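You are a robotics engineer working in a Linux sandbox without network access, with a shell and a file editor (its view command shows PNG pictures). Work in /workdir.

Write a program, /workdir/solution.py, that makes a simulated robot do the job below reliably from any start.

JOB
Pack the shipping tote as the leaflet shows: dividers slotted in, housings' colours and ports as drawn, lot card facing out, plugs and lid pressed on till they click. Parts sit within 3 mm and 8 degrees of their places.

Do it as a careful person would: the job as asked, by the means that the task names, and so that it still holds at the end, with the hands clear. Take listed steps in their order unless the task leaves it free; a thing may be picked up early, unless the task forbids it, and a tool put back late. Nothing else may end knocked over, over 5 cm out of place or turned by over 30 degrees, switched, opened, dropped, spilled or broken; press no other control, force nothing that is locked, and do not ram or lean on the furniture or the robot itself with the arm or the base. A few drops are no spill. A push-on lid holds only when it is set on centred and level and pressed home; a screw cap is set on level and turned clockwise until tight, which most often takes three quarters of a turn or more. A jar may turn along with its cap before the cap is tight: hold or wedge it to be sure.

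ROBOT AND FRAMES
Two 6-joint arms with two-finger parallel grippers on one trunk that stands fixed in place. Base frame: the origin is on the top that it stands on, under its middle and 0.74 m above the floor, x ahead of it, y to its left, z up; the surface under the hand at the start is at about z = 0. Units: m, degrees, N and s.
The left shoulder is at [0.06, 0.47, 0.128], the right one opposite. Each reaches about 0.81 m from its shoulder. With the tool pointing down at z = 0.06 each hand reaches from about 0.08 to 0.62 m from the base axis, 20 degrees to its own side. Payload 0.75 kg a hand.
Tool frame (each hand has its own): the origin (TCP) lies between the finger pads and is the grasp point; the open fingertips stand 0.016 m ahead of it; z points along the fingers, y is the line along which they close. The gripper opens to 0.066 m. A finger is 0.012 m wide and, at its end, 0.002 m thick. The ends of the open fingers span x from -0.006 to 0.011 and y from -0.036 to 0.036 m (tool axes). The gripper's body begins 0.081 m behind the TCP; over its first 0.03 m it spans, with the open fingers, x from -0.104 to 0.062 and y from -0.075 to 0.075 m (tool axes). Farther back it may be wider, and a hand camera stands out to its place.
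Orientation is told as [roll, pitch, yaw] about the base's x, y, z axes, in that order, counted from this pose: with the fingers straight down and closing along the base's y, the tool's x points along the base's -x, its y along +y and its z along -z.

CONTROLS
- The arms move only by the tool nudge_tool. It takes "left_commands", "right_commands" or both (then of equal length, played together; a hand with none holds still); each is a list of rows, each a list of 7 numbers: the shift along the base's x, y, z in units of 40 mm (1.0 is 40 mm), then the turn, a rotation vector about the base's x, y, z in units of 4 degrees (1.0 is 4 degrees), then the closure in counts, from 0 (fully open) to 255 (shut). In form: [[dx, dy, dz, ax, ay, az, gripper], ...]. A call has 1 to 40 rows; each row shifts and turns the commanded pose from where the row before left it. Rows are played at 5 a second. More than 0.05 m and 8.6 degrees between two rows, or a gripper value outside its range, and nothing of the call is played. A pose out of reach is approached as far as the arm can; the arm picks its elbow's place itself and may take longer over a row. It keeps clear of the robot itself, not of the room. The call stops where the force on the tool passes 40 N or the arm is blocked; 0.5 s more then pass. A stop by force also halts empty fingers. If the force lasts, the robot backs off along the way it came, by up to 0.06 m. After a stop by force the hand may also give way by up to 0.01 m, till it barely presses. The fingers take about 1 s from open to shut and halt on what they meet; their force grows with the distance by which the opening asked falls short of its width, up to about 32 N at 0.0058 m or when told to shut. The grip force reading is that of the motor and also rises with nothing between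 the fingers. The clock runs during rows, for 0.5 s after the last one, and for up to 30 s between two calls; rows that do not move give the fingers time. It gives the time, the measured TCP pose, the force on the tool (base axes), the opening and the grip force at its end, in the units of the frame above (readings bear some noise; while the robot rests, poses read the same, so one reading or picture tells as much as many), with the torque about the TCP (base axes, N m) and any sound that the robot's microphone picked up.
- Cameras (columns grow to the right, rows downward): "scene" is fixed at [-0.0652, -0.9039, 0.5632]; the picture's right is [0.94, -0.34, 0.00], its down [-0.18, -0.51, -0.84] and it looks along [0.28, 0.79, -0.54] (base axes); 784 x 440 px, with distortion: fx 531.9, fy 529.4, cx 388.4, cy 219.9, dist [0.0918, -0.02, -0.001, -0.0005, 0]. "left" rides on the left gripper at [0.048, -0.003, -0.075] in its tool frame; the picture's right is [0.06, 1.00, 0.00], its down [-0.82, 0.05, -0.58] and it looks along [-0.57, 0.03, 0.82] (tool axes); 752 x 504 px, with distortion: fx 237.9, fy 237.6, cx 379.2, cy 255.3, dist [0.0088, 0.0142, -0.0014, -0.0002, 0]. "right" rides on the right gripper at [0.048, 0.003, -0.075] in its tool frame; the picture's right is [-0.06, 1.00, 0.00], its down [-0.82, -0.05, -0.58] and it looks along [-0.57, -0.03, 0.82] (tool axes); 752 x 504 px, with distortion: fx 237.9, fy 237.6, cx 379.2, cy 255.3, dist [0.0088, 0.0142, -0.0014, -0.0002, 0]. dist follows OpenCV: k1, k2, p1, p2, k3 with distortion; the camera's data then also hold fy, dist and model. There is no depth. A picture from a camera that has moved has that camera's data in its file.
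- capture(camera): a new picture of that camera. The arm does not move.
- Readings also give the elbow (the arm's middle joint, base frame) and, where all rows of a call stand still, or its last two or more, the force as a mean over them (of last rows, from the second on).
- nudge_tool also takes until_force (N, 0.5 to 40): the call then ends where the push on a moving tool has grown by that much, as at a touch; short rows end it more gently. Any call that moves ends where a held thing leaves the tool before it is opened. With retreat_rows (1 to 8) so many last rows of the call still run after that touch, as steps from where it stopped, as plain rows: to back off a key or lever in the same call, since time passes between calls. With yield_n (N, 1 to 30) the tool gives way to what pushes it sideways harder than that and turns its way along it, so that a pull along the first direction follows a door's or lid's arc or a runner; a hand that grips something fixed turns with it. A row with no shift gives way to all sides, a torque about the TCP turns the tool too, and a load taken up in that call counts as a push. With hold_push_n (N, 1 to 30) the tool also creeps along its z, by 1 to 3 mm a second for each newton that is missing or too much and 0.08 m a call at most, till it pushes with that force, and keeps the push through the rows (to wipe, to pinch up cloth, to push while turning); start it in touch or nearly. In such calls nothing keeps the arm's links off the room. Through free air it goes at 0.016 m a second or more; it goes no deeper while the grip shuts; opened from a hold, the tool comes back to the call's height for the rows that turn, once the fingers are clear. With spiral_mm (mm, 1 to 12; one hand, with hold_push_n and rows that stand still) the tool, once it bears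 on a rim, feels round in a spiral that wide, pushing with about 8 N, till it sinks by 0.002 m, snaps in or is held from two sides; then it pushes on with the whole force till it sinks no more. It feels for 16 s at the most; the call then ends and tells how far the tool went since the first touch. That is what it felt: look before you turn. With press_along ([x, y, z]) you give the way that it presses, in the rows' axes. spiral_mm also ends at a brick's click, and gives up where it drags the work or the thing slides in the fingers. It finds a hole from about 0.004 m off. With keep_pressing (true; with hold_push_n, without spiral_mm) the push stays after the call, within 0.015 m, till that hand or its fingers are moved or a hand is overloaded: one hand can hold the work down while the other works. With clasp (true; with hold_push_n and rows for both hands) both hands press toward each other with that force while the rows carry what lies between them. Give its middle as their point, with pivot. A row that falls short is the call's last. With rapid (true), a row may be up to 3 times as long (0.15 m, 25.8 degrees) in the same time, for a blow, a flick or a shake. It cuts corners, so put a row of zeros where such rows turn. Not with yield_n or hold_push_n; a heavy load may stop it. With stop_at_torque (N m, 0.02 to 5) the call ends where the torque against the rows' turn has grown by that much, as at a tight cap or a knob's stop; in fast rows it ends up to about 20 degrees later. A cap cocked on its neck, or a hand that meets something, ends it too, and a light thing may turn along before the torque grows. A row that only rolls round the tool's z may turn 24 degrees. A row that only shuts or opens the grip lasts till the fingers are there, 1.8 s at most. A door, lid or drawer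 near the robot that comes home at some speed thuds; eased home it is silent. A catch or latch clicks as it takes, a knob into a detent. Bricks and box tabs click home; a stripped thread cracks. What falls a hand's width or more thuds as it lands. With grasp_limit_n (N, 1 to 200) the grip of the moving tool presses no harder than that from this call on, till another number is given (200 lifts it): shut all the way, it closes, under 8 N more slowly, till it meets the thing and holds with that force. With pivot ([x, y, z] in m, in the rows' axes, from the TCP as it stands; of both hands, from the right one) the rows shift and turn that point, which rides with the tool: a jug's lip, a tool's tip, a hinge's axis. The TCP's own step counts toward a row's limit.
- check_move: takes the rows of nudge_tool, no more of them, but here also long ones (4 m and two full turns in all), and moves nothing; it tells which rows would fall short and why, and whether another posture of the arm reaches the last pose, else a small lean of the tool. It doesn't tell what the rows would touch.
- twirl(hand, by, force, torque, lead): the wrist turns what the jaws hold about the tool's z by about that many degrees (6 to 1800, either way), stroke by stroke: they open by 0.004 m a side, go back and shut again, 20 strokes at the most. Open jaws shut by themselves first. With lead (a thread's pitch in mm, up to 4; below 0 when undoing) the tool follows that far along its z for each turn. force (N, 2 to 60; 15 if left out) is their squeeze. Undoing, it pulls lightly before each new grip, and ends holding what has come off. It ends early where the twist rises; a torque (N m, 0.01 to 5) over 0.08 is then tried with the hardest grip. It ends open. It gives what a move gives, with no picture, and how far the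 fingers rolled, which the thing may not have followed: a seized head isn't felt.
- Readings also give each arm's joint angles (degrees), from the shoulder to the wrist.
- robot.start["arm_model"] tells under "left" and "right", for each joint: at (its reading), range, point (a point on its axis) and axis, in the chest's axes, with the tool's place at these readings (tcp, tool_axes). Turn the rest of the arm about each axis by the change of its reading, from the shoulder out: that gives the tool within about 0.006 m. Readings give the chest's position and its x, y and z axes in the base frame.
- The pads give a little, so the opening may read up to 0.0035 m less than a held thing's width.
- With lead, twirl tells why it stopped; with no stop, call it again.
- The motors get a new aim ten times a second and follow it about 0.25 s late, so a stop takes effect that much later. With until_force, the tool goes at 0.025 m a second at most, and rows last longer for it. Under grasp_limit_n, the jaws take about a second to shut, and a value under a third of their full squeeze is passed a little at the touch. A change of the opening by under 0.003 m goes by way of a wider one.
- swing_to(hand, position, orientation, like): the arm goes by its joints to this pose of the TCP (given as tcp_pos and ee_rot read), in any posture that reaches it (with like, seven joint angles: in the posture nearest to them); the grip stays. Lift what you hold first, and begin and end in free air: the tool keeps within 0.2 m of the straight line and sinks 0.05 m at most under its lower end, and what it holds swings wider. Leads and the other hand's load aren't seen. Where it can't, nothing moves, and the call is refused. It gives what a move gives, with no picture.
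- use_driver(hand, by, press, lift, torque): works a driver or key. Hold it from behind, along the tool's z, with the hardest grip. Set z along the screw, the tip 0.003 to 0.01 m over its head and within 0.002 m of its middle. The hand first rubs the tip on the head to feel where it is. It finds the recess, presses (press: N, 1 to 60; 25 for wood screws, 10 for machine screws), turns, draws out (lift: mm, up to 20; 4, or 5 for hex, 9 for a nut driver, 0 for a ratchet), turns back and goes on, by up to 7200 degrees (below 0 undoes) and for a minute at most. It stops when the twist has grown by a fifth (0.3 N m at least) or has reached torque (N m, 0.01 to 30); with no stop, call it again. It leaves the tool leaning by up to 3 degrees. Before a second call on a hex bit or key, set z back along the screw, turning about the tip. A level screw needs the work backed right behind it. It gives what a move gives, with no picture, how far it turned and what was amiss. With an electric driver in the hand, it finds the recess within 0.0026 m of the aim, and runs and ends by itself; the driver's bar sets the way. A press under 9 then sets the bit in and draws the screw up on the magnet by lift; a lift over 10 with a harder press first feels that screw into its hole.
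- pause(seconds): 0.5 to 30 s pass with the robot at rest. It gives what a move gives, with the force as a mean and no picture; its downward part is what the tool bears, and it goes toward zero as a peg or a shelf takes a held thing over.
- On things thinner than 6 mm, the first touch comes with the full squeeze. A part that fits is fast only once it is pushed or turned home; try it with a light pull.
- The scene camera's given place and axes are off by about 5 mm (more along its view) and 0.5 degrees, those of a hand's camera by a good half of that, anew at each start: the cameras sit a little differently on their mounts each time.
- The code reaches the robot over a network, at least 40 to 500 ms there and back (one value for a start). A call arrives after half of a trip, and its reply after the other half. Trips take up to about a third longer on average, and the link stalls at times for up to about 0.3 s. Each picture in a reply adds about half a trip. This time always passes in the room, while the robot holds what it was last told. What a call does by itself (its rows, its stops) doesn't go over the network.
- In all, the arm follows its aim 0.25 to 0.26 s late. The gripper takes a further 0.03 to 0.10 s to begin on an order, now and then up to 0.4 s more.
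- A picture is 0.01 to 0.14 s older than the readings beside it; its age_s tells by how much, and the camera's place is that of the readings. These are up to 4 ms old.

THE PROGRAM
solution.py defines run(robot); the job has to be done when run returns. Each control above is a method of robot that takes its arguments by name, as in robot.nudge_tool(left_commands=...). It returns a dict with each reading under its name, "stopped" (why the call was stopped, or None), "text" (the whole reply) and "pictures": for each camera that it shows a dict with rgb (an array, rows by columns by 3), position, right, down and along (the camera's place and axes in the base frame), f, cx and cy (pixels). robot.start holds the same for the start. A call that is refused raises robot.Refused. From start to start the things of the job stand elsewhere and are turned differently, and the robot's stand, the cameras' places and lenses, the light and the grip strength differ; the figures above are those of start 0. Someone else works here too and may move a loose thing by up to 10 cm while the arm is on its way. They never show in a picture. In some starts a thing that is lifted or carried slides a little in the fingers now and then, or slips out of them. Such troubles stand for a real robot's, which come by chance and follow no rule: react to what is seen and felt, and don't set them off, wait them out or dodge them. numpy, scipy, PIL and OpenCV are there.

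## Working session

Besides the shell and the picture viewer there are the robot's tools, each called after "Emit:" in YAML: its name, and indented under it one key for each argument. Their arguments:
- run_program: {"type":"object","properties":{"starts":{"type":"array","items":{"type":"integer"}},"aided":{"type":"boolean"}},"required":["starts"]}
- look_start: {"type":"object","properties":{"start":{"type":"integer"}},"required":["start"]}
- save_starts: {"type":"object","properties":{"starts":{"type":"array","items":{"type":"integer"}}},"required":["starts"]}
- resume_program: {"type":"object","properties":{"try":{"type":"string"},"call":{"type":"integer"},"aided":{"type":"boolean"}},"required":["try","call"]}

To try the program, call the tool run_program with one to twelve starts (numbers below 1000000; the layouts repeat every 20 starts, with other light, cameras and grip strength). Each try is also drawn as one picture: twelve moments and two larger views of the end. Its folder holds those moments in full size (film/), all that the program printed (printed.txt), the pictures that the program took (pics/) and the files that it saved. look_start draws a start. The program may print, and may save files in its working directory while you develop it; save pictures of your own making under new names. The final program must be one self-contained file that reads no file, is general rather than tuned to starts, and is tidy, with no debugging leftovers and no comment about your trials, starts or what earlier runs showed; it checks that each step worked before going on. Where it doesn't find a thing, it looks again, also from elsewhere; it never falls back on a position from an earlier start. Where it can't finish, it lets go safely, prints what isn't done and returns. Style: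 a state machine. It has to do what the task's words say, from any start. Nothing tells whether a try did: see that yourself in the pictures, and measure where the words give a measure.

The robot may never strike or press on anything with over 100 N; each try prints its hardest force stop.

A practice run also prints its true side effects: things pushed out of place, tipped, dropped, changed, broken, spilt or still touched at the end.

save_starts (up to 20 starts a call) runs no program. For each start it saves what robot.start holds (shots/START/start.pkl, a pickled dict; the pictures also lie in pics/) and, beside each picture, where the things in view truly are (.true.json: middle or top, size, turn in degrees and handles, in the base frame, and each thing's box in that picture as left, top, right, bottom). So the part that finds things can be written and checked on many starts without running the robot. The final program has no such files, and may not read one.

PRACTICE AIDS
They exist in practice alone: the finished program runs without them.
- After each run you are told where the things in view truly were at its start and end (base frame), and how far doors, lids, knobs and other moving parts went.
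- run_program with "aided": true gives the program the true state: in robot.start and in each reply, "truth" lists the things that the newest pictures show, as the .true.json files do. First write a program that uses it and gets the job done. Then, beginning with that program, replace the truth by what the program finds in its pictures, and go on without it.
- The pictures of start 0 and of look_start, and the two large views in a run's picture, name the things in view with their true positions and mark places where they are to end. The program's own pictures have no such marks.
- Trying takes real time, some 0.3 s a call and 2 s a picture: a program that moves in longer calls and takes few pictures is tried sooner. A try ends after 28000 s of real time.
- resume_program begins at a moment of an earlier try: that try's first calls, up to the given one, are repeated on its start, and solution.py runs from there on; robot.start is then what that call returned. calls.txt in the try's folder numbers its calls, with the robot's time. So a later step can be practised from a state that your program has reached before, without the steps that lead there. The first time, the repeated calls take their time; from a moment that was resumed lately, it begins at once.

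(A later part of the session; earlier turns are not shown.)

View /workdir/v/m.png

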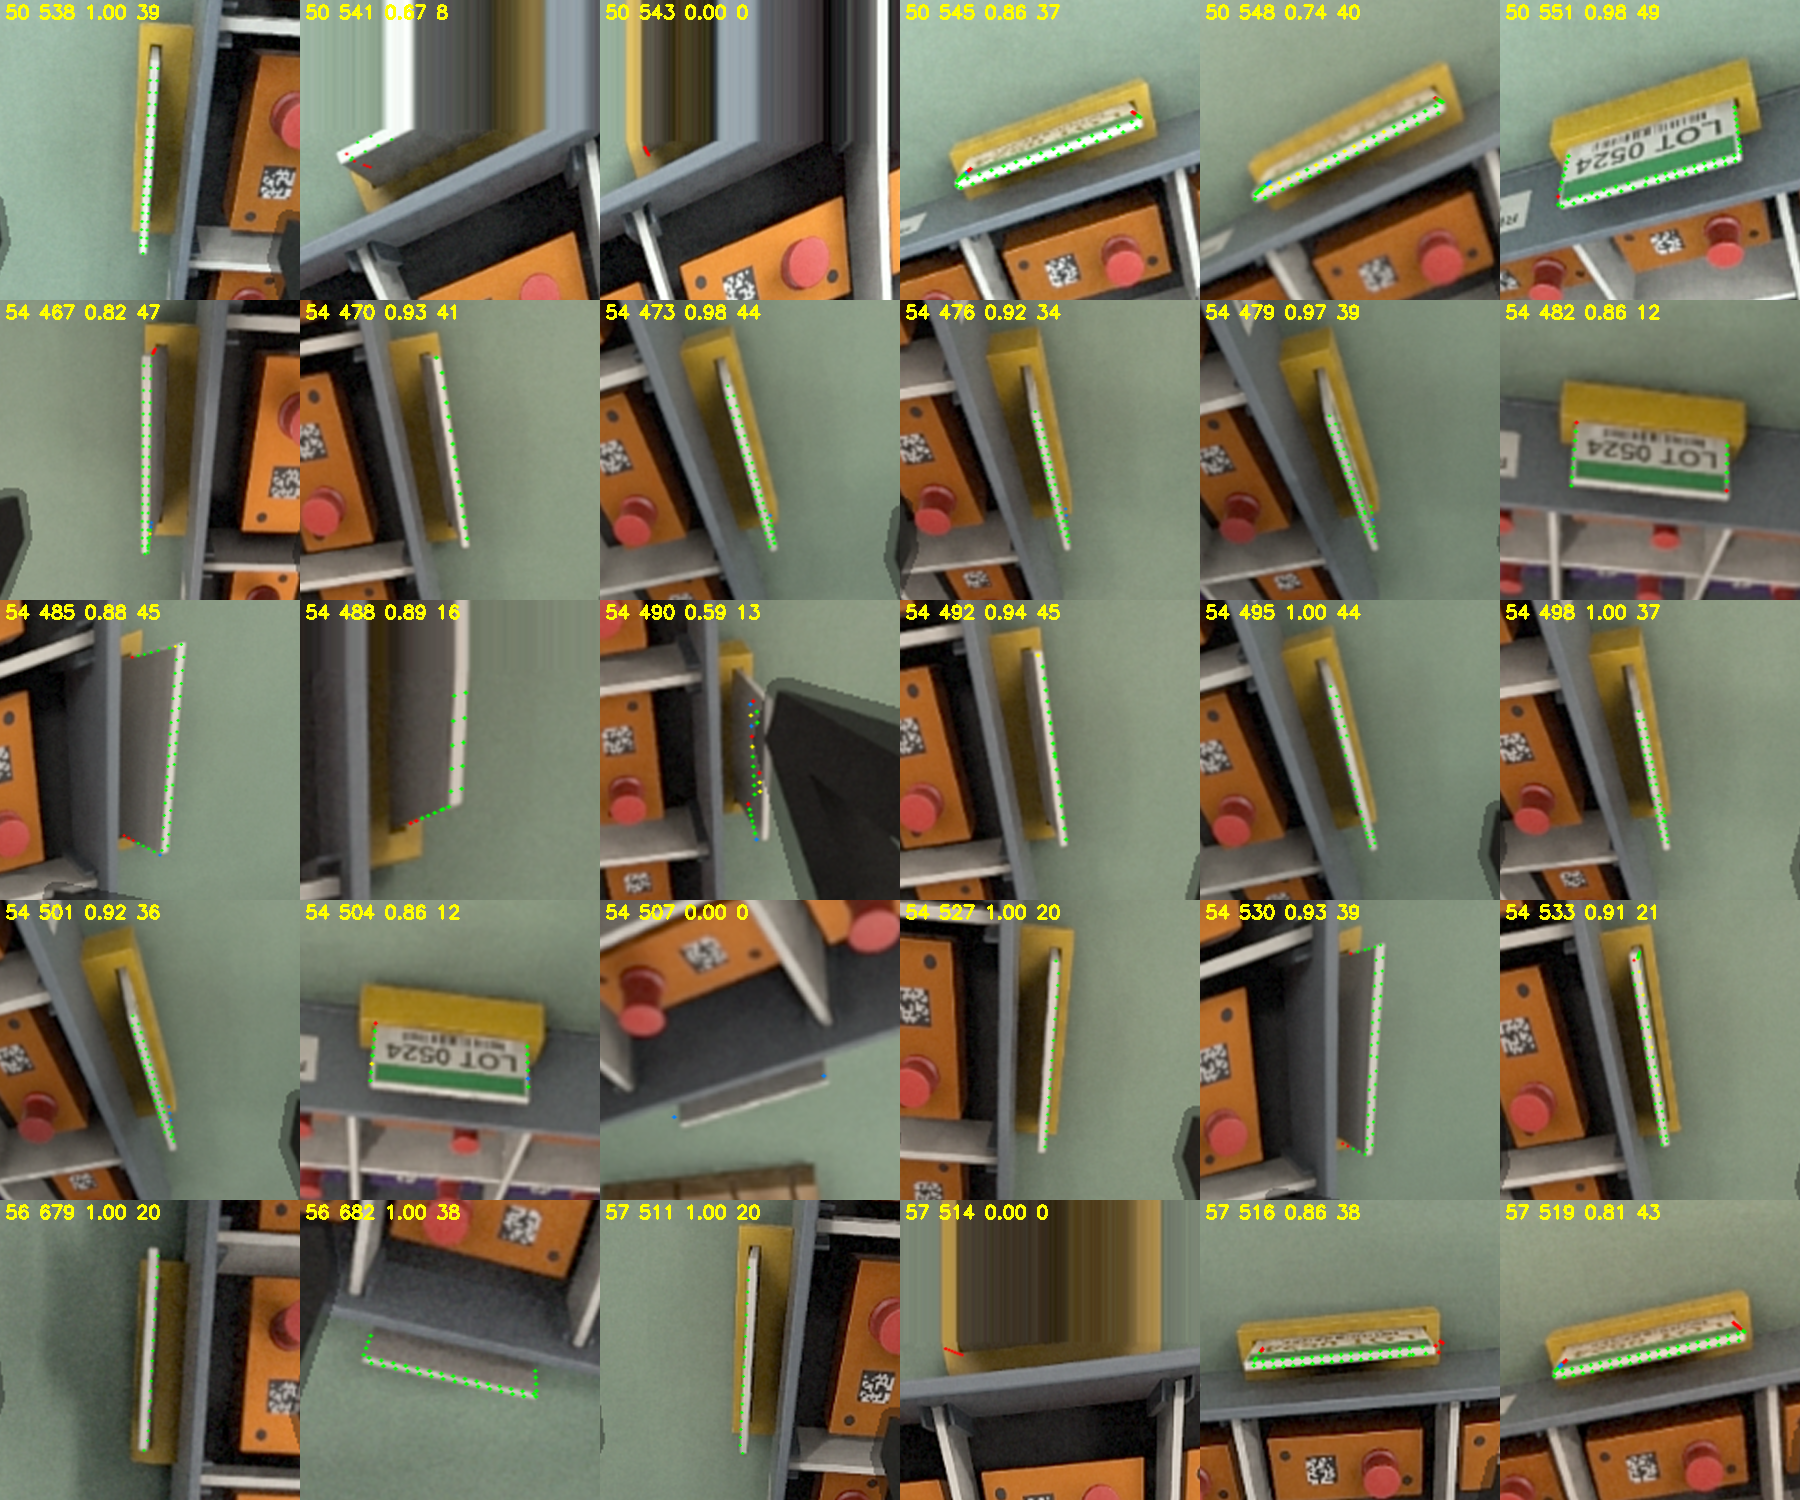

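```bash
cd /workdir && cat ed.py && python3 - <<'P'
from ed import *
cut('90','    def sits(self, place, view):','    def verify(','''    def sits(self, place, view):
        """Whether a picture shows a part in its place.

        The card may lean in its holder, which only its top edge tells, seen from above.
        """
        thing, room = Thing(place.shape, place.pose), (4 if place.carrier else 2.7) * MM
        wanted, card = thing.corners, place.shape is CARD
        aside = abs(unit(apply(inverse(self.scene.tote @ place.pose), view.eye))[1])
        if card and aside > 0.6 or not self.handler.measure_packed(view, thing):
            return False
        off = (thing.corners - wanted)[wanted[:, 2] > card * thing.middle[2]]
        if length(off.mean(0)) > room or length(off).max() > 1.5 * room:
            return False
        self.scene.filled[place] = thing
        return True

''')
cut('90','    def check(self):','    def recover(','''    def check(self):
        """Looks at the part just packed, and at those that packing it may have upset."""
        arm, place, filled = self.leg.arm, self.place, self.scene.filled
        filled[place] = Thing(place.shape, place.pose)
        arm.grip(WIDEST)
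        beside = CARD_PLACE if place.shape is LID else place.carrier
        packed = self.verify([place] + [beside] * bool(beside), [(arm, self.scene.look(arm))])
        if packed and len(filled) > self.most:
            self.most, self.attempts = len(filled), 0
        return State.CHOOSE

    def inspect(self):
        """Looks over all that is in the tote, before the lid hides it."""
        self.inspected = self.verify([p for p in self.scene.filled if p is not CARD_PLACE])
        return State.CHOOSE

''')
cut('88','STEPS = (','def squared','''PLUG_PLACES = [Place(PLUG, carrier.pose @ shift(*PORT - PLUG_STEM * UP), 0.006, 13, clicks=True,
                     carrier=carrier) for carrier in PURPLE_ROW + ORANGE_ROW]
CARD_PLACE = Place(CARD, shift(0, -0.0802, 0.008), 0.012, 4)
STEPS = (
    [Place(LONG_DIVIDER, shift(z=0.009), 0.032, 6, skew=14 * DEG)],
    [Place(SHORT_DIVIDER, standing(x, 0, 90 * DEG, 0.009), 0.032, 6, skew=22 * DEG)
     for x in (-0.038, 0.038)],
    PURPLE_ROW,
    ORANGE_ROW,
    PLUG_PLACES,
    [CARD_PLACE],
    [Place(LID, shift(z=0.043), 0.007, 22, clicks=True)],
)


''')
P
python3 build.py - && awk 'length>100{print FILENAME": "FNR": "$0}' src/*.py; sed -n '/^PURPLE_ROW/,/^def squared/p' src/88_handler.py
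```

```text
import glob
def path(p): return glob.glob('/workdir/src/'+p+'*')[0] if not p.startswith('/') else p
def sub(p,*prs):
    p=path(p);s=open(p).read()
    for a,b in zip(prs[::2],prs[1::2]):
        assert s.count(a)==1,(p,a,s.count(a));s=s.replace(a,b)
    open(p,'w').write(s)
def cut(p,a,b,new):
    "replace from a up to (not including) b"
    p=path(p);s=open(p).read();assert s.count(a)==1,(a,s.count(a));i=s.index(a);j=s.index(b,i+len(a)) if b else len(s)
    open(p,'w').write(s[:i]+new+s[j:])
src/20_shapes.py: 348:                Block((-125, -44), (-24, 24), (-158, -95)), Block((-48, 28), (-32, 32), (-225, -111))]
src/30_vision.py: 280:         for limit in [r for r in (reach, reach * 0.7, reach * 0.45, reach * 0.3) if r > 3] + [3, 2.2]:
src/60_recognition.py: 152:         shown = length(points - self.view.eye) < map_coordinates(self.free, index / 3, order=0) + 0.003
src/80_planner.py: 45:             return self.final and length(off[:3] * (1, 1, 2)) < 7 * MM and length(off[3:]) < 20 * DEG
src/80_planner.py: 332:                         if self.effort(leg.arm, beyond @ leg.grasp, grip.width, near) < np.inf), None)
src/85_surveyor.py: 103:         for turn, elevation in ((0, 85), (50, 62), (-50, 62), (0, 55), (0, 72), (90, 70), (-90, 70)):
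PURPLE_ROW, ORANGE_ROW = (
    [Place(shape, shift(x, side * 0.033, 0.004), 0.005, 3, lean=side * 2.5 * DEG)
     for x in (-0.076, 0.0, 0.076)] for shape, side in ((PURPLE_HOUSING, 1), (ORANGE_HOUSING, -1)))
PLUG_PLACES = [Place(PLUG, carrier.pose @ shift(*PORT - PLUG_STEM * UP), 0.006, 13, clicks=True,
                     carrier=carrier) for carrier in PURPLE_ROW + ORANGE_ROW]
CARD_PLACE = Place(CARD, shift(0, -0.0802, 0.008), 0.012, 4)
STEPS = (
    [Place(LONG_DIVIDER, shift(z=0.009), 0.032, 6, skew=14 * DEG)],
    [Place(SHORT_DIVIDER, standing(x, 0, 90 * DEG, 0.009), 0.032, 6, skew=22 * DEG)
     for x in (-0.038, 0.038)],
    PURPLE_ROW,
    ORANGE_ROW,
    PLUG_PLACES,
    [CARD_PLACE],
    [Place(LID, shift(z=0.043), 0.007, 22, clicks=True)],
)


def squared(pose, grip):
```

```bash
cd /workdir && python3 - <<'P'
from ed import *
sub('90','''        off = (thing.corners - wanted)[wanted[:, 2] > card * thing.middle[2]]
''','''        off = thing.corners - wanted
        if card:
            off = off[wanted[:, 2] > wanted[:, 2].mean()]
''')
sub('20','''               Block((-125, -44), (-24, 24), (-158, -95)), Block((-48, 28), (-32, 32), (-225, -111))]''',
'''               Block((-125, -44), (-24, 24), (-158, -95)),
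               Block((-48, 28), (-32, 32), (-225, -111))]''')
sub('30','''        for limit in [r for r in (reach, reach * 0.7, reach * 0.45, reach * 0.3) if r > 3] + [3, 2.2]:
''','''        limits = [reach * share for share in (1, 0.7, 0.45, 0.3) if reach * share > 3]
        for limit in limits + [3, 2.2]:
''')
sub('60','''        shown = length(points - self.view.eye) < map_coordinates(self.free, index / 3, order=0) + 0.003
''','''        free = map_coordinates(self.free, index / 3, order=0)
        shown = length(points - self.view.eye) < free + 0.003
''')
sub('80','''        if self.shape is CARD:
            return self.final and length(off[:3] * (1, 1, 2)) < 7 * MM and length(off[3:]) < 20 * DEG
        return (self.final and self.shape in (PLUG, LID) and self.source[2, 2] > 0.98
''','''        if self.shape is CARD:
            return (self.final and length(off[:3] * (1, 1, 2)) < 7 * MM
                    and length(off[3:]) < 20 * DEG)
        return (self.final and self.shape in (PLUG, LID) and self.source[2, 2] > 0.98
''','''            leg = next((leg for leg in presses
                        if self.effort(leg.arm, beyond @ leg.grasp, grip.width, near) < np.inf), None)
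''','''            able = (leg for leg in presses
                    if self.effort(leg.arm, beyond @ leg.grasp, grip.width, near) < np.inf)
            leg = next(able, None)
''')
sub('85','''        for turn, elevation in ((0, 85), (50, 62), (-50, 62), (0, 55), (0, 72), (90, 70), (-90, 70)):
''','''        sides = (0, 85), (50, 62), (-50, 62), (0, 55), (0, 72), (90, 70), (-90, 70)
        for turn, elevation in sides:
''')
s=open('build.py').read()
s=s.replace("s=''.join(open(f).read() for f in sorted(glob.glob('/workdir/src/*.py'))).rstrip()+'\\n'","s='\\n\\n\\n'.join(open(f).read().strip('\\n') for f in sorted(glob.glob('/workdir/src/*.py')))+'\\n'")
open('build.py','w').write(s)
P
python3 build.py - && awk 'length>100{print FILENAME": "FNR": "$0}' dev/core.py; cat > dev/lint.py <<'P'
import ast,re,collections,builtins
s=open('/workdir/dev/core.py').read();T=ast.parse(s)
W=collections.Counter(n.id for n in ast.walk(T) if isinstance(n,ast.Name) and isinstance(n.ctx,ast.Load))
A=collections.Counter(n.attr for n in ast.walk(T) if isinstance(n,ast.Attribute) and isinstance(n.ctx,ast.Load))
defined=set(dir(builtins))
for n in ast.walk(T):
    if isinstance(n,(ast.FunctionDef,ast.ClassDef)):
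        defined.add(n.name)
        if not W[n.name] and not A[n.name] and not n.name.startswith('__'): print('unused def',n.name)
    if isinstance(n,(ast.Import,ast.ImportFrom)):
        for a in n.names:
            defined.add(a.asname or a.name)
            if not W[a.asname or a.name]: print('unused import',a.name)
    if isinstance(n,ast.Attribute) and isinstance(n.ctx,ast.Store) and not A[n.attr]: print('unused attr',n.attr)
    if isinstance(n,ast.Name) and isinstance(n.ctx,ast.Store):
        defined.add(n.id)
        if not W[n.id] and not A[n.id] and n.id!='_': print('unused name',n.id)
    if isinstance(n,ast.arg): defined.add(n.arg)
    if isinstance(n,ast.FunctionDef):
        L={x.id for x in ast.walk(n) if isinstance(x,ast.Name) and isinstance(x.ctx,ast.Load)}
        for x in {x.id for x in ast.walk(n) if isinstance(x,ast.Name) and isinstance(x.ctx,ast.Store)}|{a.arg for a in n.args.args}:
            if x not in L and x!='_': print('unused local',n.name,x)
print('undefined',[w for w in W if w not in defined])
print('blank runs',len(re.findall(r'\n\n\n\n',s)),'trailing',len(re.findall(r' \n',s)),'lines',s.count('\n'))
P
python3 dev/lint.py; grep -n '#' dev/core.py | grep -v '# ---'
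```

```text
unused def wrap
unused local effort self
unused local take self
unused def prepare
unused def choose
unused def review
unused def carry
unused def check
unused def inspect
unused def recover
undefined ['refusal', 'trouble']
blank runs 0 trailing 0 lines 2816
164:# One point of an edge: where it is, the way the edge runs, the normals and depths of
165:# the faces that meet there, the colours on its inner side and those that must not be
166:# on its outer side, and whether the inner side is lighter (1) or darker (-1).
1179:# A mark is not there below the first of these contrasts, and surely there above the second.
1624:# An arm keeps these points of its hand at least so far from the axis of its own foot.
2220:            # A plug in a gap shows too little of itself, so the tote tells where it is.
2345:            # A plate that leans would jam in its slot, so its top is first brought over its foot.
2424:                # The port mirrors the plug's red, which would spoil the plug's outline.
2755:                    # It may only lean in its holder, so it is first sought there.
```

```bash
cd /workdir && python3 - <<'P'
from ed import *
cut('10','def wrap(angle):','def heading','')
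P
grep -n "wrap(" dev/wrap.py dev/x4.py dev/drop.py dev/c[123].py | head; python3 build.py dev/wrap.py dev/x4.py && python3 -c "
import sys;sys.path.insert(0,'dev');import core" && ls shots | tr '\n' ' ' && cat > dev/leaf.py <<'P'
import sys;sys.path.insert(0,'/workdir/dev')
from rp import *
import os
best={}
for d in sorted(glob.glob('/workdir/runs/02[3-5]_*')+glob.glob('/workdir/runs/037_*')): best[int(d.split('start')[1])%20]=d.split('/')[-1]
ims=[];lab=[]
for k,run in sorted(best.items()):
    m=loadrun(run);m.KEEP=lambda n:False;f=m.leaflet_in;got=[]
    def h(v,*a):
        r=f(v,*a)
        if r: got.append((v,r));raise End()
        return r
    m.leaflet_in=h;replay(m,run,40)
    v,t=got[0];y,z=np.meshgrid(np.linspace(.21,-.21,420),np.linspace(.3,0,300))
    px=v.project(m.apply(t.pose,np.stack([0*y,y,z],-1))).astype(np.float32)
    ims.append(cv2.remap(np.ascontiguousarray(v.rgb[:,:,::-1]),px,None,cv2.INTER_CUBIC));lab.append(str(k))
mont(ims,5,'/workdir/v/m.png',.9,lab)
P
rm -f v/m.png; python3 dev/leaf.py
```

```text
0 1 10 11 12 13 14 15 16 17 18 19 2 3 4 5 6 7 8 9 
```

View /workdir/v/m.png

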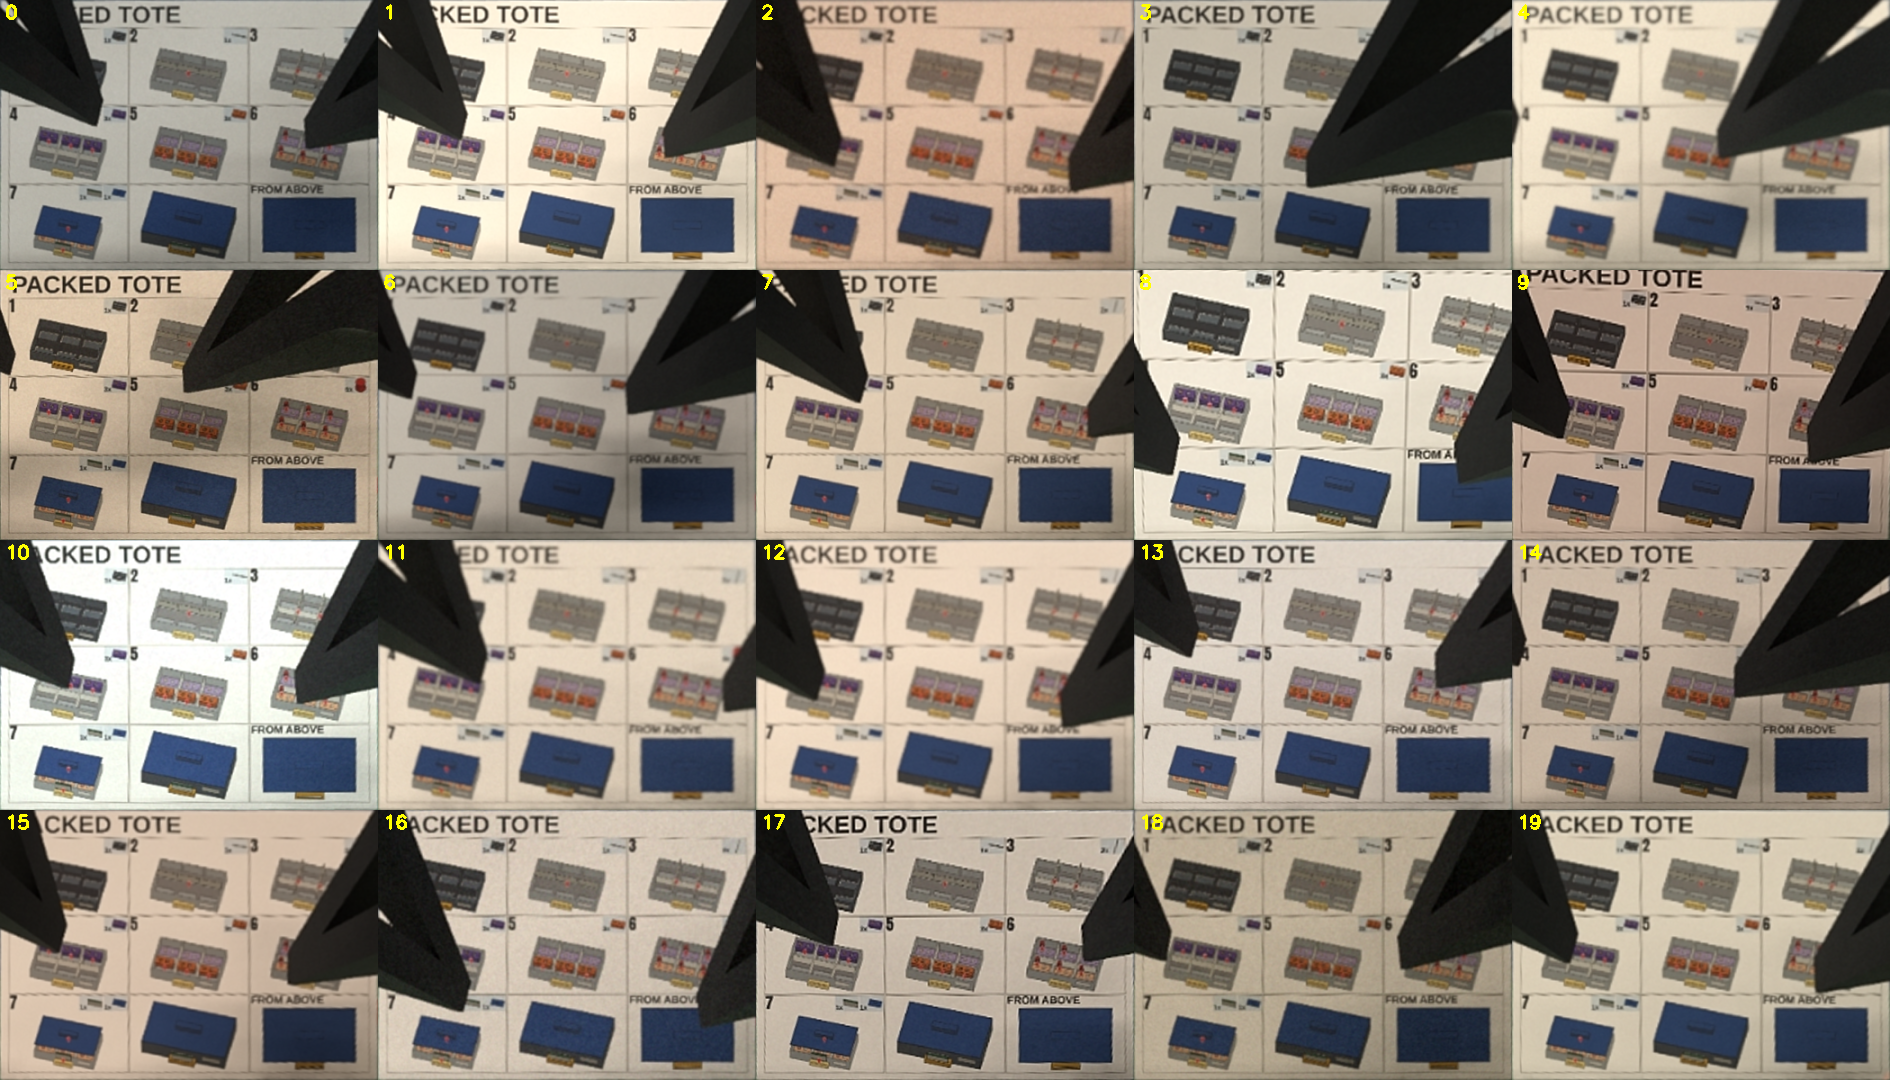

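Emit:
run_program:
  starts: [60,61,62,63,64,65,66,67,68,69]
  aided: true

```text
start 60: the program ran to its end; ended at 995 s after 567 calls; force stops 0; side effects: none; picture: runs/038_start60/film.png
truly, at the start (base frame, m): shipping tote middle [0.234, 0.033, 0.025], turned -97.0 degrees; long divider middle [0.235, 0.339, 0.021], turned -86.0 degrees; short divider middle [0.201, 0.336, 0.021], turned -86.0 degrees; short divider middle [0.167, 0.334, 0.021], turned -86.0 degrees; lot card middle [0.133, 0.331, 0.025], turned -86.0 degrees; valve housing middle [0.399, 0.081, 0.011], turned 151.0 degrees; valve housing middle [0.362, -0.169, 0.011], turned -44.0 degrees; valve housing middle [0.217, -0.501, 0.011], turned 100.0 degrees; valve housing middle [0.386, -0.016, 0.011], turned -40.0 degrees; valve housing middle [0.241, -0.197, 0.011], turned -161.0 degrees; port plug middle [0.09, -0.103, 0.011], turned -152.0 degrees; port plug middle [0.297, -0.277, 0.011], turned -121.0 degrees; port plug middle [0.401, -0.343, 0.011], turned 80.0 degrees; port plug middle [0.42, -0.124, 0.011], turned 31.0 degrees; port plug middle [0.419, -0.451, 0.011], turned 146.0 degrees; port plug middle [0.093, -0.149, 0.011], turned 25.0 degrees
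truly, at the end (base frame, m): shipping tote middle [0.233, 0.033, 0.025], turned -96.0 degrees; lot card middle [0.162, 0.04, 0.028], turned -96.0 degrees; tote lid middle [0.241, 0.032, 0.057], turned 84.0 degrees; plug holder middle [0.308, -0.38, 0.007], turned -90.0 degrees; divider holder middle [0.182, 0.335, 0.008], turned -86.0 degrees; red hose plug middle [0.305, 0.784, 0.008], turned -90.0 degrees; cloth tray middle [0.268, -0.783, 0.011], turned -90.0 degrees; green pane cloth middle [0.375, -0.782, 0.012], its own corners [[0.308, -0.649, 0.005], [0.289, -0.911, 0.005], [0.459, -0.911, 0.005], [0.45, -0.655, 0.005]], 43% lying open; pink lens cloth middle [0.146, -0.783, 0.01], its own corners [[0.057, -0.642, 0.005], [0.09, -0.921, 0.005], [0.181, -0.924, 0.005], [0.236, -0.645, 0.005]], 53% lying open; red hose middle [0.194, 0.807, 0.004]; red hose plug middle [0.305, 0.83, 0.008], turned -90.0 degrees
The tote is packed.

start 61: the program ran to its end; ended at 1068 s after 692 calls; force stops 0; side effects: none; picture: runs/038_start61/film.png
truly, at the start (base frame, m): shipping tote middle [0.285, 0.075, 0.025], turned 120.0 degrees; long divider middle [0.239, 0.353, 0.021], turned -58.0 degrees; short divider middle [0.21, 0.335, 0.021], turned -58.0 degrees; short divider middle [0.181, 0.318, 0.021], turned -58.0 degrees; lot card middle [0.152, 0.3, 0.025], turned -58.0 degrees; valve housing middle [0.147, -0.336, 0.011], turned -109.0 degrees; valve housing middle [0.258, -0.46, 0.011], turned -168.0 degrees; valve housing middle [0.332, -0.288, 0.011], turned -168.0 degrees; valve housing middle [0.54, -0.326, 0.011], turned 138.0 degrees; valve housing middle [0.08, -0.143, 0.011], turned 71.0 degrees; valve housing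 middle [0.1, -0.055, 0.011], turned 137.0 degrees; port plug middle [0.31, -0.181, 0.011], turned 31.0 degrees; port plug middle [0.243, -0.103, 0.011], turned 13.0 degrees; port plug middle [0.417, -0.152, 0.011], turned 85.0 degrees; port plug middle [0.294, -0.131, 0.011], turned -138.0 degrees; port plug middle [0.142, -0.252, 0.011], turned 169.0 degrees
truly, at the end (base frame, m): shipping tote middle [0.286, 0.077, 0.025], turned 120.0 degrees; long divider middle [0.279, 0.073, 0.025], turned -60.0 degrees; short divider middle [0.297, 0.041, 0.025], turned -150.0 degrees; short divider middle [0.259, 0.106, 0.025], turned -150.0 degrees; lot card middle [0.151, 0.299, 0.025], turned -58.0 degrees; valve housing middle [0.211, 0.121, 0.015], turned 120.0 degrees; valve housing middle [0.287, -0.01, 0.015], turned 120.0 degrees; valve housing middle [0.25, 0.057, 0.015], turned 120.0 degrees; valve housing middle [0.268, 0.156, 0.015], turned 120.0 degrees; valve housing middle [0.345, 0.023, 0.015], turned 120.0 degrees; valve housing middle [0.306, 0.089, 0.015], turned 120.0 degrees; port plug middle [0.351, 0.012, 0.031], turned 4.0 degrees; port plug middle [0.274, 0.144, 0.03], turned 19.0 degrees; port plug middle [0.313, 0.077, 0.03], turned 119.0 degrees; port plug middle [0.218, 0.11, 0.03], turned -133.0 degrees; port plug middle [0.294, -0.021, 0.031], turned 133.0 degrees
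Not done: lot card, lid

start 62: the program ran to its end; ended at 1061 s after 628 calls; force stops 0; side effects: none; picture: runs/038_start62/film.png
truly, at the start (base frame, m): shipping tote middle [0.341, 0.057, 0.025], turned -84.0 degrees; long divider middle [0.366, 0.378, 0.021], turned -84.0 degrees; short divider middle [0.332, 0.374, 0.021], turned -84.0 degrees; short divider middle [0.298, 0.37, 0.021], turned -84.0 degrees; lot card middle [0.264, 0.366, 0.025], turned -84.0 degrees; valve housing middle [0.366, -0.139, 0.011], turned 147.0 degrees; valve housing middle [0.494, -0.281, 0.011], turned -122.0 degrees; valve housing middle [0.475, -0.018, 0.011], turned 53.0 degrees; valve housing middle [0.383, -0.502, 0.011], turned -82.0 degrees; valve housing middle [0.253, -0.245, 0.011], turned -49.0 degrees; valve housing middle [0.417, -0.284, 0.011], turned -175.0 degrees; port plug middle [0.353, -0.259, 0.011], turned 77.0 degrees; port plug middle [0.199, -0.059, 0.011], turned -173.0 degrees; port plug middle [0.544, -0.358, 0.011], turned 132.0 degrees; port plug middle [0.315, -0.204, 0.011], turned -28.0 degrees; port plug middle [0.295, -0.136, 0.011], turned -32.0 degrees
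truly, at the end (base frame, m): shipping tote middle [0.343, 0.055, 0.025], turned -83.0 degrees; lot card middle [0.273, 0.046, 0.028], turned -83.0 degrees; tote lid middle [0.352, 0.056, 0.057], turned -83.0 degrees; divider holder middle [0.313, 0.372, 0.008], turned -83.0 degrees; plug holder middle [0.358, -0.38, 0.007], turned -90.0 degrees; cloth tray middle [0.318, -0.783, 0.011], turned -90.0 degrees; pink lens cloth middle [0.196, -0.783, 0.01], its own corners [[0.107, -0.642, 0.005], [0.14, -0.921, 0.005], [0.231, -0.924, 0.005], [0.286, -0.645, 0.005]], 53% lying open; green pane cloth middle [0.425, -0.782, 0.012], its own corners [[0.358, -0.649, 0.005], [0.339, -0.911, 0.005], [0.509, -0.911, 0.005], [0.5, -0.655, 0.005]], 43% lying open
The tote is packed.

start 63: the program ran to its end; ended at 937 s after 567 calls; force stops 0; side effects: none; picture: runs/038_start63/film.png
truly, at the start (base frame, m): shipping tote middle [0.31, 0.083, 0.025], turned -89.0 degrees; long divider middle [0.279, 0.337, 0.021], turned -115.0 degrees; short divider middle [0.249, 0.352, 0.021], turned -115.0 degrees; short divider middle [0.218, 0.366, 0.021], turned -115.0 degrees; lot card middle [0.187, 0.381, 0.025], turned -115.0 degrees; valve housing middle [0.113, -0.035, 0.011], turned 127.0 degrees; valve housing middle [0.496, -0.469, 0.011], turned 58.0 degrees; valve housing middle [0.346, -0.152, 0.011], turned 9.0 degrees; valve housing middle [0.156, -0.343, 0.011], turned 141.0 degrees; valve housing middle [0.454, 0.01, 0.011], turned -103.0 degrees; valve housing middle [0.154, -0.137, 0.011], turned 91.0 degrees; port plug middle [0.297, -0.241, 0.011], turned 78.0 degrees; port plug middle [0.486, -0.178, 0.011], turned 64.0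 degrees; port plug middle [0.378, -0.212, 0.011], turned 129.0 degrees; port plug middle [0.326, -0.077, 0.011], turned -138.0 degrees; port plug middle [0.381, -0.299, 0.011], turned -93.0 degrees
truly, at the end (base frame, m): shipping tote middle [0.309, 0.082, 0.025], turned -88.0 degrees; lot card middle [0.237, 0.08, 0.028], turned -88.0 degrees; tote lid middle [0.318, 0.082, 0.057], turned -88.0 degrees; plug holder middle [0.358, -0.38, 0.007], turned -90.0 degrees; divider holder middle [0.232, 0.36, 0.008], turned -115.0 degrees; cloth tray middle [0.318, -0.783, 0.011], turned -90.0 degrees; red hose plug middle [0.355, 0.784, 0.008], turned -90.0 degrees; pink lens cloth middle [0.196, -0.783, 0.01], its own corners [[0.107, -0.642, 0.005], [0.141, -0.921, 0.005], [0.232, -0.924, 0.005], [0.286, -0.645, 0.005]], 53% lying open; green pane cloth middle [0.425, -0.782, 0.012], its own corners [[0.358, -0.649, 0.005], [0.339, -0.911, 0.005], [0.509, -0.911, 0.005], [0.5, -0.655, 0.005]], 43% lying open; red hose middle [0.243, 0.807, 0.004]; red hose plug middle [0.355, 0.83, 0.008], turned -90.0 degrees
The tote is packed.

start 64: the program ran to its end; ended at 1455 s after 817 calls; force stops 2, the hardest at 40 N; side effects: none; picture: runs/038_start64/film.png
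truly, at the start (base frame, m): shipping tote middle [0.316, 0.008, 0.025], turned 77.0 degrees; long divider middle [0.31, 0.307, 0.021], turned -104.0 degrees; short divider middle [0.277, 0.316, 0.021], turned -104.0 degrees; short divider middle [0.244, 0.324, 0.021], turned -104.0 degrees; lot card middle [0.211, 0.333, 0.025], turned -104.0 degrees; valve housing middle [0.284, -0.229, 0.011], turned -70.0 degrees; valve housing middle [0.029, -0.319, 0.011], turned 176.0 degrees; valve housing middle [0.346, -0.214, 0.011], turned 104.0 degrees; valve housing middle [0.329, -0.331, 0.011], turned -10.0 degrees; valve housing middle [0.1, -0.163, 0.011], turned -155.0 degrees; valve housing middle [0.54, -0.484, 0.011], turned -105.0 degrees; port plug middle [0.179, -0.219, 0.011], turned 175.0 degrees; port plug middle [0.162, -0.07, 0.011], turned -32.0 degrees; port plug middle [0.396, -0.321, 0.011], turned 37.0 degrees; port plug middle [0.465, -0.461, 0.011], turned -122.0 degrees; port plug middle [0.104, -0.027, 0.011], turned 20.0 degrees
truly, at the end (base frame, m): shipping tote middle [0.312, 0.01, 0.025], turned 77.0 degrees; long divider middle [0.304, 0.011, 0.025], turned -103.0 degrees; short divider middle [0.295, -0.026, 0.025], turned -13.0 degrees; short divider middle [0.312, 0.048, 0.025], turned -13.0 degrees; lot card middle [0.115, -0.013, 0.001], turned 179.0 degrees; valve housing middle [0.255, -0.055, 0.015], turned 77.0 degrees; valve housing middle [0.286, 0.088, 0.018], turned 76.0 degrees; valve housing middle [0.271, 0.018, 0.015], turned 77.0 degrees; valve housing middle [0.318, -0.07, 0.015], turned 77.0 degrees; valve housing middle [0.351, 0.078, 0.015], turned 77.0 degrees; valve housing middle [0.336, 0.004, 0.015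], turned 78.0 degrees; port plug middle [0.252, -0.068, 0.03], turned 175.0 degrees; port plug middle [0.315, -0.083, 0.03], turned -76.0 degrees; port plug middle [0.333, -0.008, 0.03], turned 54.0 degrees; port plug middle [0.268, 0.006, 0.031], turned -53.0 degrees; port plug middle [0.283, 0.077, 0.034], turned 11.0 degrees
Not done: lot card, lid

start 65: the program ran to its end; ended at 1170 s after 710 calls; force stops 0; side effects: none; picture: runs/038_start65/film.png
truly, at the start (base frame, m): shipping tote middle [0.282, 0.068, 0.025], turned 94.0 degrees; long divider middle [0.255, 0.35, 0.021], turned -72.0 degrees; short divider middle [0.222, 0.34, 0.021], turned -72.0 degrees; short divider middle [0.19, 0.329, 0.021], turned -72.0 degrees; lot card middle [0.157, 0.319, 0.025], turned -72.0 degrees; valve housing middle [0.227, -0.259, 0.011], turned -20.0 degrees; valve housing middle [0.167, -0.129, 0.011], turned 59.0 degrees; valve housing middle [0.118, -0.244, 0.011], turned 35.0 degrees; valve housing middle [0.141, 0.104, 0.011], turned 105.0 degrees; valve housing middle [0.242, -0.125, 0.011], turned 79.0 degrees; valve housing middle [0.053, -0.162, 0.011], turned 23.0 degrees; port plug middle [0.195, -0.189, 0.011], turned 175.0 degrees; port plug middle [0.497, -0.382, 0.011], turned -166.0 degrees; port plug middle [0.11, -0.345, 0.011], turned -2.0 degrees; port plug middle [0.454, -0.353, 0.011], turned -64.0 degrees; port plug middle [0.338, -0.243, 0.011], turned -156.0 degrees
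truly, at the end (base frame, m): shipping tote middle [0.282, 0.063, 0.025], turned 95.0 degrees; lot card middle [0.353, 0.069, 0.028], turned 95.0 degrees; tote lid middle [0.273, 0.063, 0.057], turned -85.0 degrees; plug holder middle [0.258, -0.38, 0.007], turned -90.0 degrees; divider holder middle [0.205, 0.335, 0.008], turned -72.0 degrees; green pane cloth middle [0.325, -0.782, 0.012], its own corners [[0.258, -0.649, 0.005], [0.239, -0.911, 0.005], [0.409, -0.911, 0.005], [0.4, -0.655, 0.005]], 43% lying open; shipping tote leaflet middle [0.506, -0.099, 0.133], turned -85.0 degrees; red hose plug middle [0.255, 0.784, 0.008], turned -90.0 degrees; cloth tray middle [0.218, -0.783, 0.011], turned -90.0 degrees; red hose plug middle [0.255, 0.83, 0.008], turned -90.0 degrees
The lot card is not in its place.
The lot card is not in its place.
The lot card is not in its place.
The lot card is not in its place.
The tote is packed.

start 66: the program ran to its end; ended at 865 s after 574 calls; force stops 0; side effects: none; picture: runs/038_start66/film.png
truly, at the start (base frame, m): shipping tote middle [0.268, 0.027, 0.025], turned -102.0 degrees; long divider middle [0.217, 0.311, 0.021], turned -76.0 degrees; short divider middle [0.184, 0.303, 0.021], turned -76.0 degrees; short divider middle [0.151, 0.294, 0.021], turned -76.0 degrees; lot card middle [0.118, 0.286, 0.025], turned -76.0 degrees; valve housing middle [0.417, -0.009, 0.011], turned 47.0 degrees; valve housing middle [0.265, -0.252, 0.011], turned -11.0 degrees; valve housing middle [0.323, -0.181, 0.011], turned 48.0 degrees; valve housing middle [0.242, -0.32, 0.011], turned -82.0 degrees; valve housing middle [0.099, -0.096, 0.011], turned 60.0 degrees; valve housing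 middle [0.078, -0.184, 0.011], turned -138.0 degrees; port plug middle [0.291, -0.541, 0.011], turned -174.0 degrees; port plug middle [0.422, -0.187, 0.011], turned 43.0 degrees; port plug middle [0.519, -0.314, 0.011], turned -13.0 degrees; port plug middle [0.15, -0.14, 0.011], turned 2.0 degrees; port plug middle [0.323, -0.352, 0.011], turned -30.0 degrees
truly, at the end (base frame, m): shipping tote middle [0.269, 0.024, 0.025], turned -101.0 degrees; lot card middle [0.199, 0.038, 0.028], turned -101.0 degrees; tote lid middle [0.277, 0.022, 0.057], turned -101.0 degrees; plug holder middle [0.308, -0.43, 0.007], turned -90.0 degrees; divider holder middle [0.168, 0.299, 0.008], turned -76.0 degrees
The tote is packed.

start 67: the program ran to its end; ended at 1118 s after 652 calls; force stops 0; side effects: none; picture: runs/038_start67/film.png
truly, at the start (base frame, m): shipping tote middle [0.21, 0.102, 0.025], turned 104.0 degrees; long divider middle [0.345, 0.37, 0.021], turned -79.0 degrees; short divider middle [0.311, 0.363, 0.021], turned -79.0 degrees; short divider middle [0.278, 0.356, 0.021], turned -79.0 degrees; lot card middle [0.245, 0.35, 0.025], turned -79.0 degrees; valve housing middle [0.107, -0.19, 0.011], turned 70.0 degrees; valve housing middle [0.318, -0.225, 0.011], turned 66.0 degrees; valve housing middle [0.314, -0.087, 0.011], turned 98.0 degrees; valve housing middle [0.206, -0.222, 0.011], turned 81.0 degrees; valve housing middle [0.416, -0.124, 0.011], turned 154.0 degrees; valve housing middle [0.523, -0.281, 0.011], turned 96.0 degrees; port plug middle [0.195, -0.126, 0.011], turned 32.0 degrees; port plug middle [0.458, -0.383, 0.011], turned 57.0 degrees; port plug middle [0.183, -0.392, 0.011],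 turned 129.0 degrees; port plug middle [0.339, -0.53, 0.011], turned -23.0 degrees; port plug middle [0.377, -0.3, 0.011], turned 60.0 degrees
truly, at the end (base frame, m): shipping tote middle [0.206, 0.097, 0.025], turned 104.0 degrees; lot card middle [0.276, 0.114, 0.028], turned 104.0 degrees; tote lid middle [0.198, 0.095, 0.057], turned -76.0 degrees; divider holder middle [0.291, 0.359, 0.008], turned -79.0 degrees; plug holder middle [0.358, -0.38, 0.007], turned -90.0 degrees; cloth tray middle [0.318, -0.783, 0.011], turned -90.0 degrees; pink lens cloth middle [0.196, -0.783, 0.01], its own corners [[0.107, -0.642, 0.005], [0.14, -0.921, 0.005], [0.231, -0.924, 0.005], [0.286, -0.645, 0.005]], 53% lying open; red hose plug middle [0.355, 0.784, 0.008], turned -90.0 degrees; green pane cloth middle [0.425, -0.782, 0.012], its own corners [[0.358, -0.649, 0.005], [0.339, -0.911, 0.005], [0.509, -0.911, 0.005], [0.5, -0.655, 0.005]], 43% lying open; red hose middle [0.244, 0.807, 0.004]
The lot card is not in its place.
The lot card is not in its place.
The tote is packed.

start 68: the program ran to its end; ended at 1767 s after 869 calls; force stops 0; side effects: none; picture: runs/038_start68/film.png
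truly, at the start (base frame, m): shipping tote middle [0.267, 0.075, 0.025], turned 90.0 degrees; long divider middle [0.247, 0.328, 0.021], turned -65.0 degrees; short divider middle [0.216, 0.313, 0.021], turned -65.0 degrees; short divider middle [0.185, 0.299, 0.021], turned -65.0 degrees; lot card middle [0.154, 0.285, 0.025], turned -65.0 degrees; valve housing middle [0.445, 0.082, 0.011], turned 152.0 degrees; valve housing middle [0.395, -0.085, 0.011], turned 157.0 degrees; valve housing middle [0.258, -0.15, 0.011], turned 53.0 degrees; valve housing middle [0.395, -0.529, 0.011], turned 21.0 degrees; valve housing middle [0.359, -0.252, 0.011], turned -158.0 degrees; valve housing middle [0.462, -0.291, 0.011], turned 174.0 degrees; port plug middle [0.227, -0.415, 0.011], turned -25.0 degrees; port plug middle [0.229, -0.502, 0.011], turned 163.0 degrees; port plug middle [0.222, -0.306, 0.011], turned 67.0 degrees; port plug middle [0.267, -0.306, 0.011], turned 78.0 degrees; port plug middle [0.387, -0.455, 0.011], turned 64.0 degrees
truly, at the end (base frame, m): shipping tote middle [0.264, 0.074, 0.025], turned 91.0 degrees; lot card middle [0.335, 0.075, 0.028], turned 91.0 degrees; tote lid middle [0.255, 0.074, 0.057], turned -89.0 degrees; plug holder middle [0.358, -0.38, 0.007], turned -90.0 degrees; divider holder middle [0.2, 0.306, 0.008], turned -65.0 degrees; red hose plug middle [0.355, 0.784, 0.008], turned -90.0 degrees; cloth tray middle [0.318, -0.783, 0.011], turned -90.0 degrees; pink lens cloth middle [0.196, -0.783, 0.01], its own corners [[0.107, -0.642, 0.005], [0.14, -0.921, 0.005], [0.231, -0.924, 0.005], [0.286, -0.645, 0.005]], 53% lying open; green pane cloth middle [0.425, -0.782, 0.012], its own corners [[0.358, -0.649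, 0.005], [0.339, -0.911, 0.005], [0.509, -0.911, 0.005], [0.5, -0.655, 0.005]], 43% lying open; red hose middle [0.244, 0.807, 0.004]; red hose plug middle [0.355, 0.83, 0.008], turned -90.0 degrees
The lot card is not in its place.
The lot card is not in its place.
The lot card is not in its place.
The lot card is not in its place.
The lot card is not in its place.
The lot card is not in its place.
The lot card is not in its place.
The lot card is not in its place.
The lot card is not in its place.
The tote is packed.

start 69: the program ran to its end; ended at 1005 s after 602 calls; force stops 0; side effects: none; picture: runs/038_start69/film.png
truly, at the start (base frame, m): shipping tote middle [0.277, 0.057, 0.025], turned -95.0 degrees; long divider middle [0.3, 0.314, 0.021], turned -52.0 degrees; short divider middle [0.273, 0.293, 0.021], turned -52.0 degrees; short divider middle [0.246, 0.272, 0.021], turned -52.0 degrees; lot card middle [0.22, 0.251, 0.025], turned -52.0 degrees; valve housing middle [0.202, -0.465, 0.011], turned -86.0 degrees; valve housing middle [0.517, -0.428, 0.011], turned 124.0 degrees; valve housing middle [0.547, -0.309, 0.011], turned -61.0 degrees; valve housing middle [0.332, -0.121, 0.011], turned -172.0 degrees; valve housing middle [0.428, -0.229, 0.011], turned -97.0 degrees; valve housing middle [0.23, -0.322, 0.011], turned -101.0 degrees; port plug middle [0.3, -0.476, 0.011], turned -120.0 degrees; port plug middle [0.468, -0.141, 0.011], turned 48.0 degrees; port plug middle [0.252, -0.247, 0.011], turned -74.0 degrees; port plug middle [0.617, -0.27, 0.011], turned -146.0 degrees; port plug middle [0.484, -0.094, 0.011], turned -105.0 degrees
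truly, at the end (base frame, m): shipping tote middle [0.277, 0.055, 0.025], turned -95.0 degrees; lot card middle [0.206, 0.061, 0.028], turned -96.0 degrees; tote lid middle [0.286, 0.054, 0.057], turned -95.0 degrees; plug holder middle [0.358, -0.38, 0.007], turned -90.0 degrees; divider holder middle [0.263, 0.286, 0.008], turned -52.0 degrees; cloth tray middle [0.318, -0.783, 0.011], turned -90.0 degrees; pink lens cloth middle [0.196, -0.783, 0.01], its own corners [[0.107, -0.642, 0.005], [0.141, -0.921, 0.005], [0.232, -0.924, 0.005], [0.286, -0.645, 0.005]], 53% lying open; green pane cloth middle [0.425, -0.782, 0.012], its own corners [[0.358, -0.649, 0.005], [0.339, -0.911, 0.005], [0.509, -0.911, 0.005], [0.5, -0.655, 0.005]], 43% lying open; red hose middle [0.243, 0.807, 0.004]; red hose plug middle [0.355, 0.83, 0.008], turned -90.0 degrees
The tote is packed.
```

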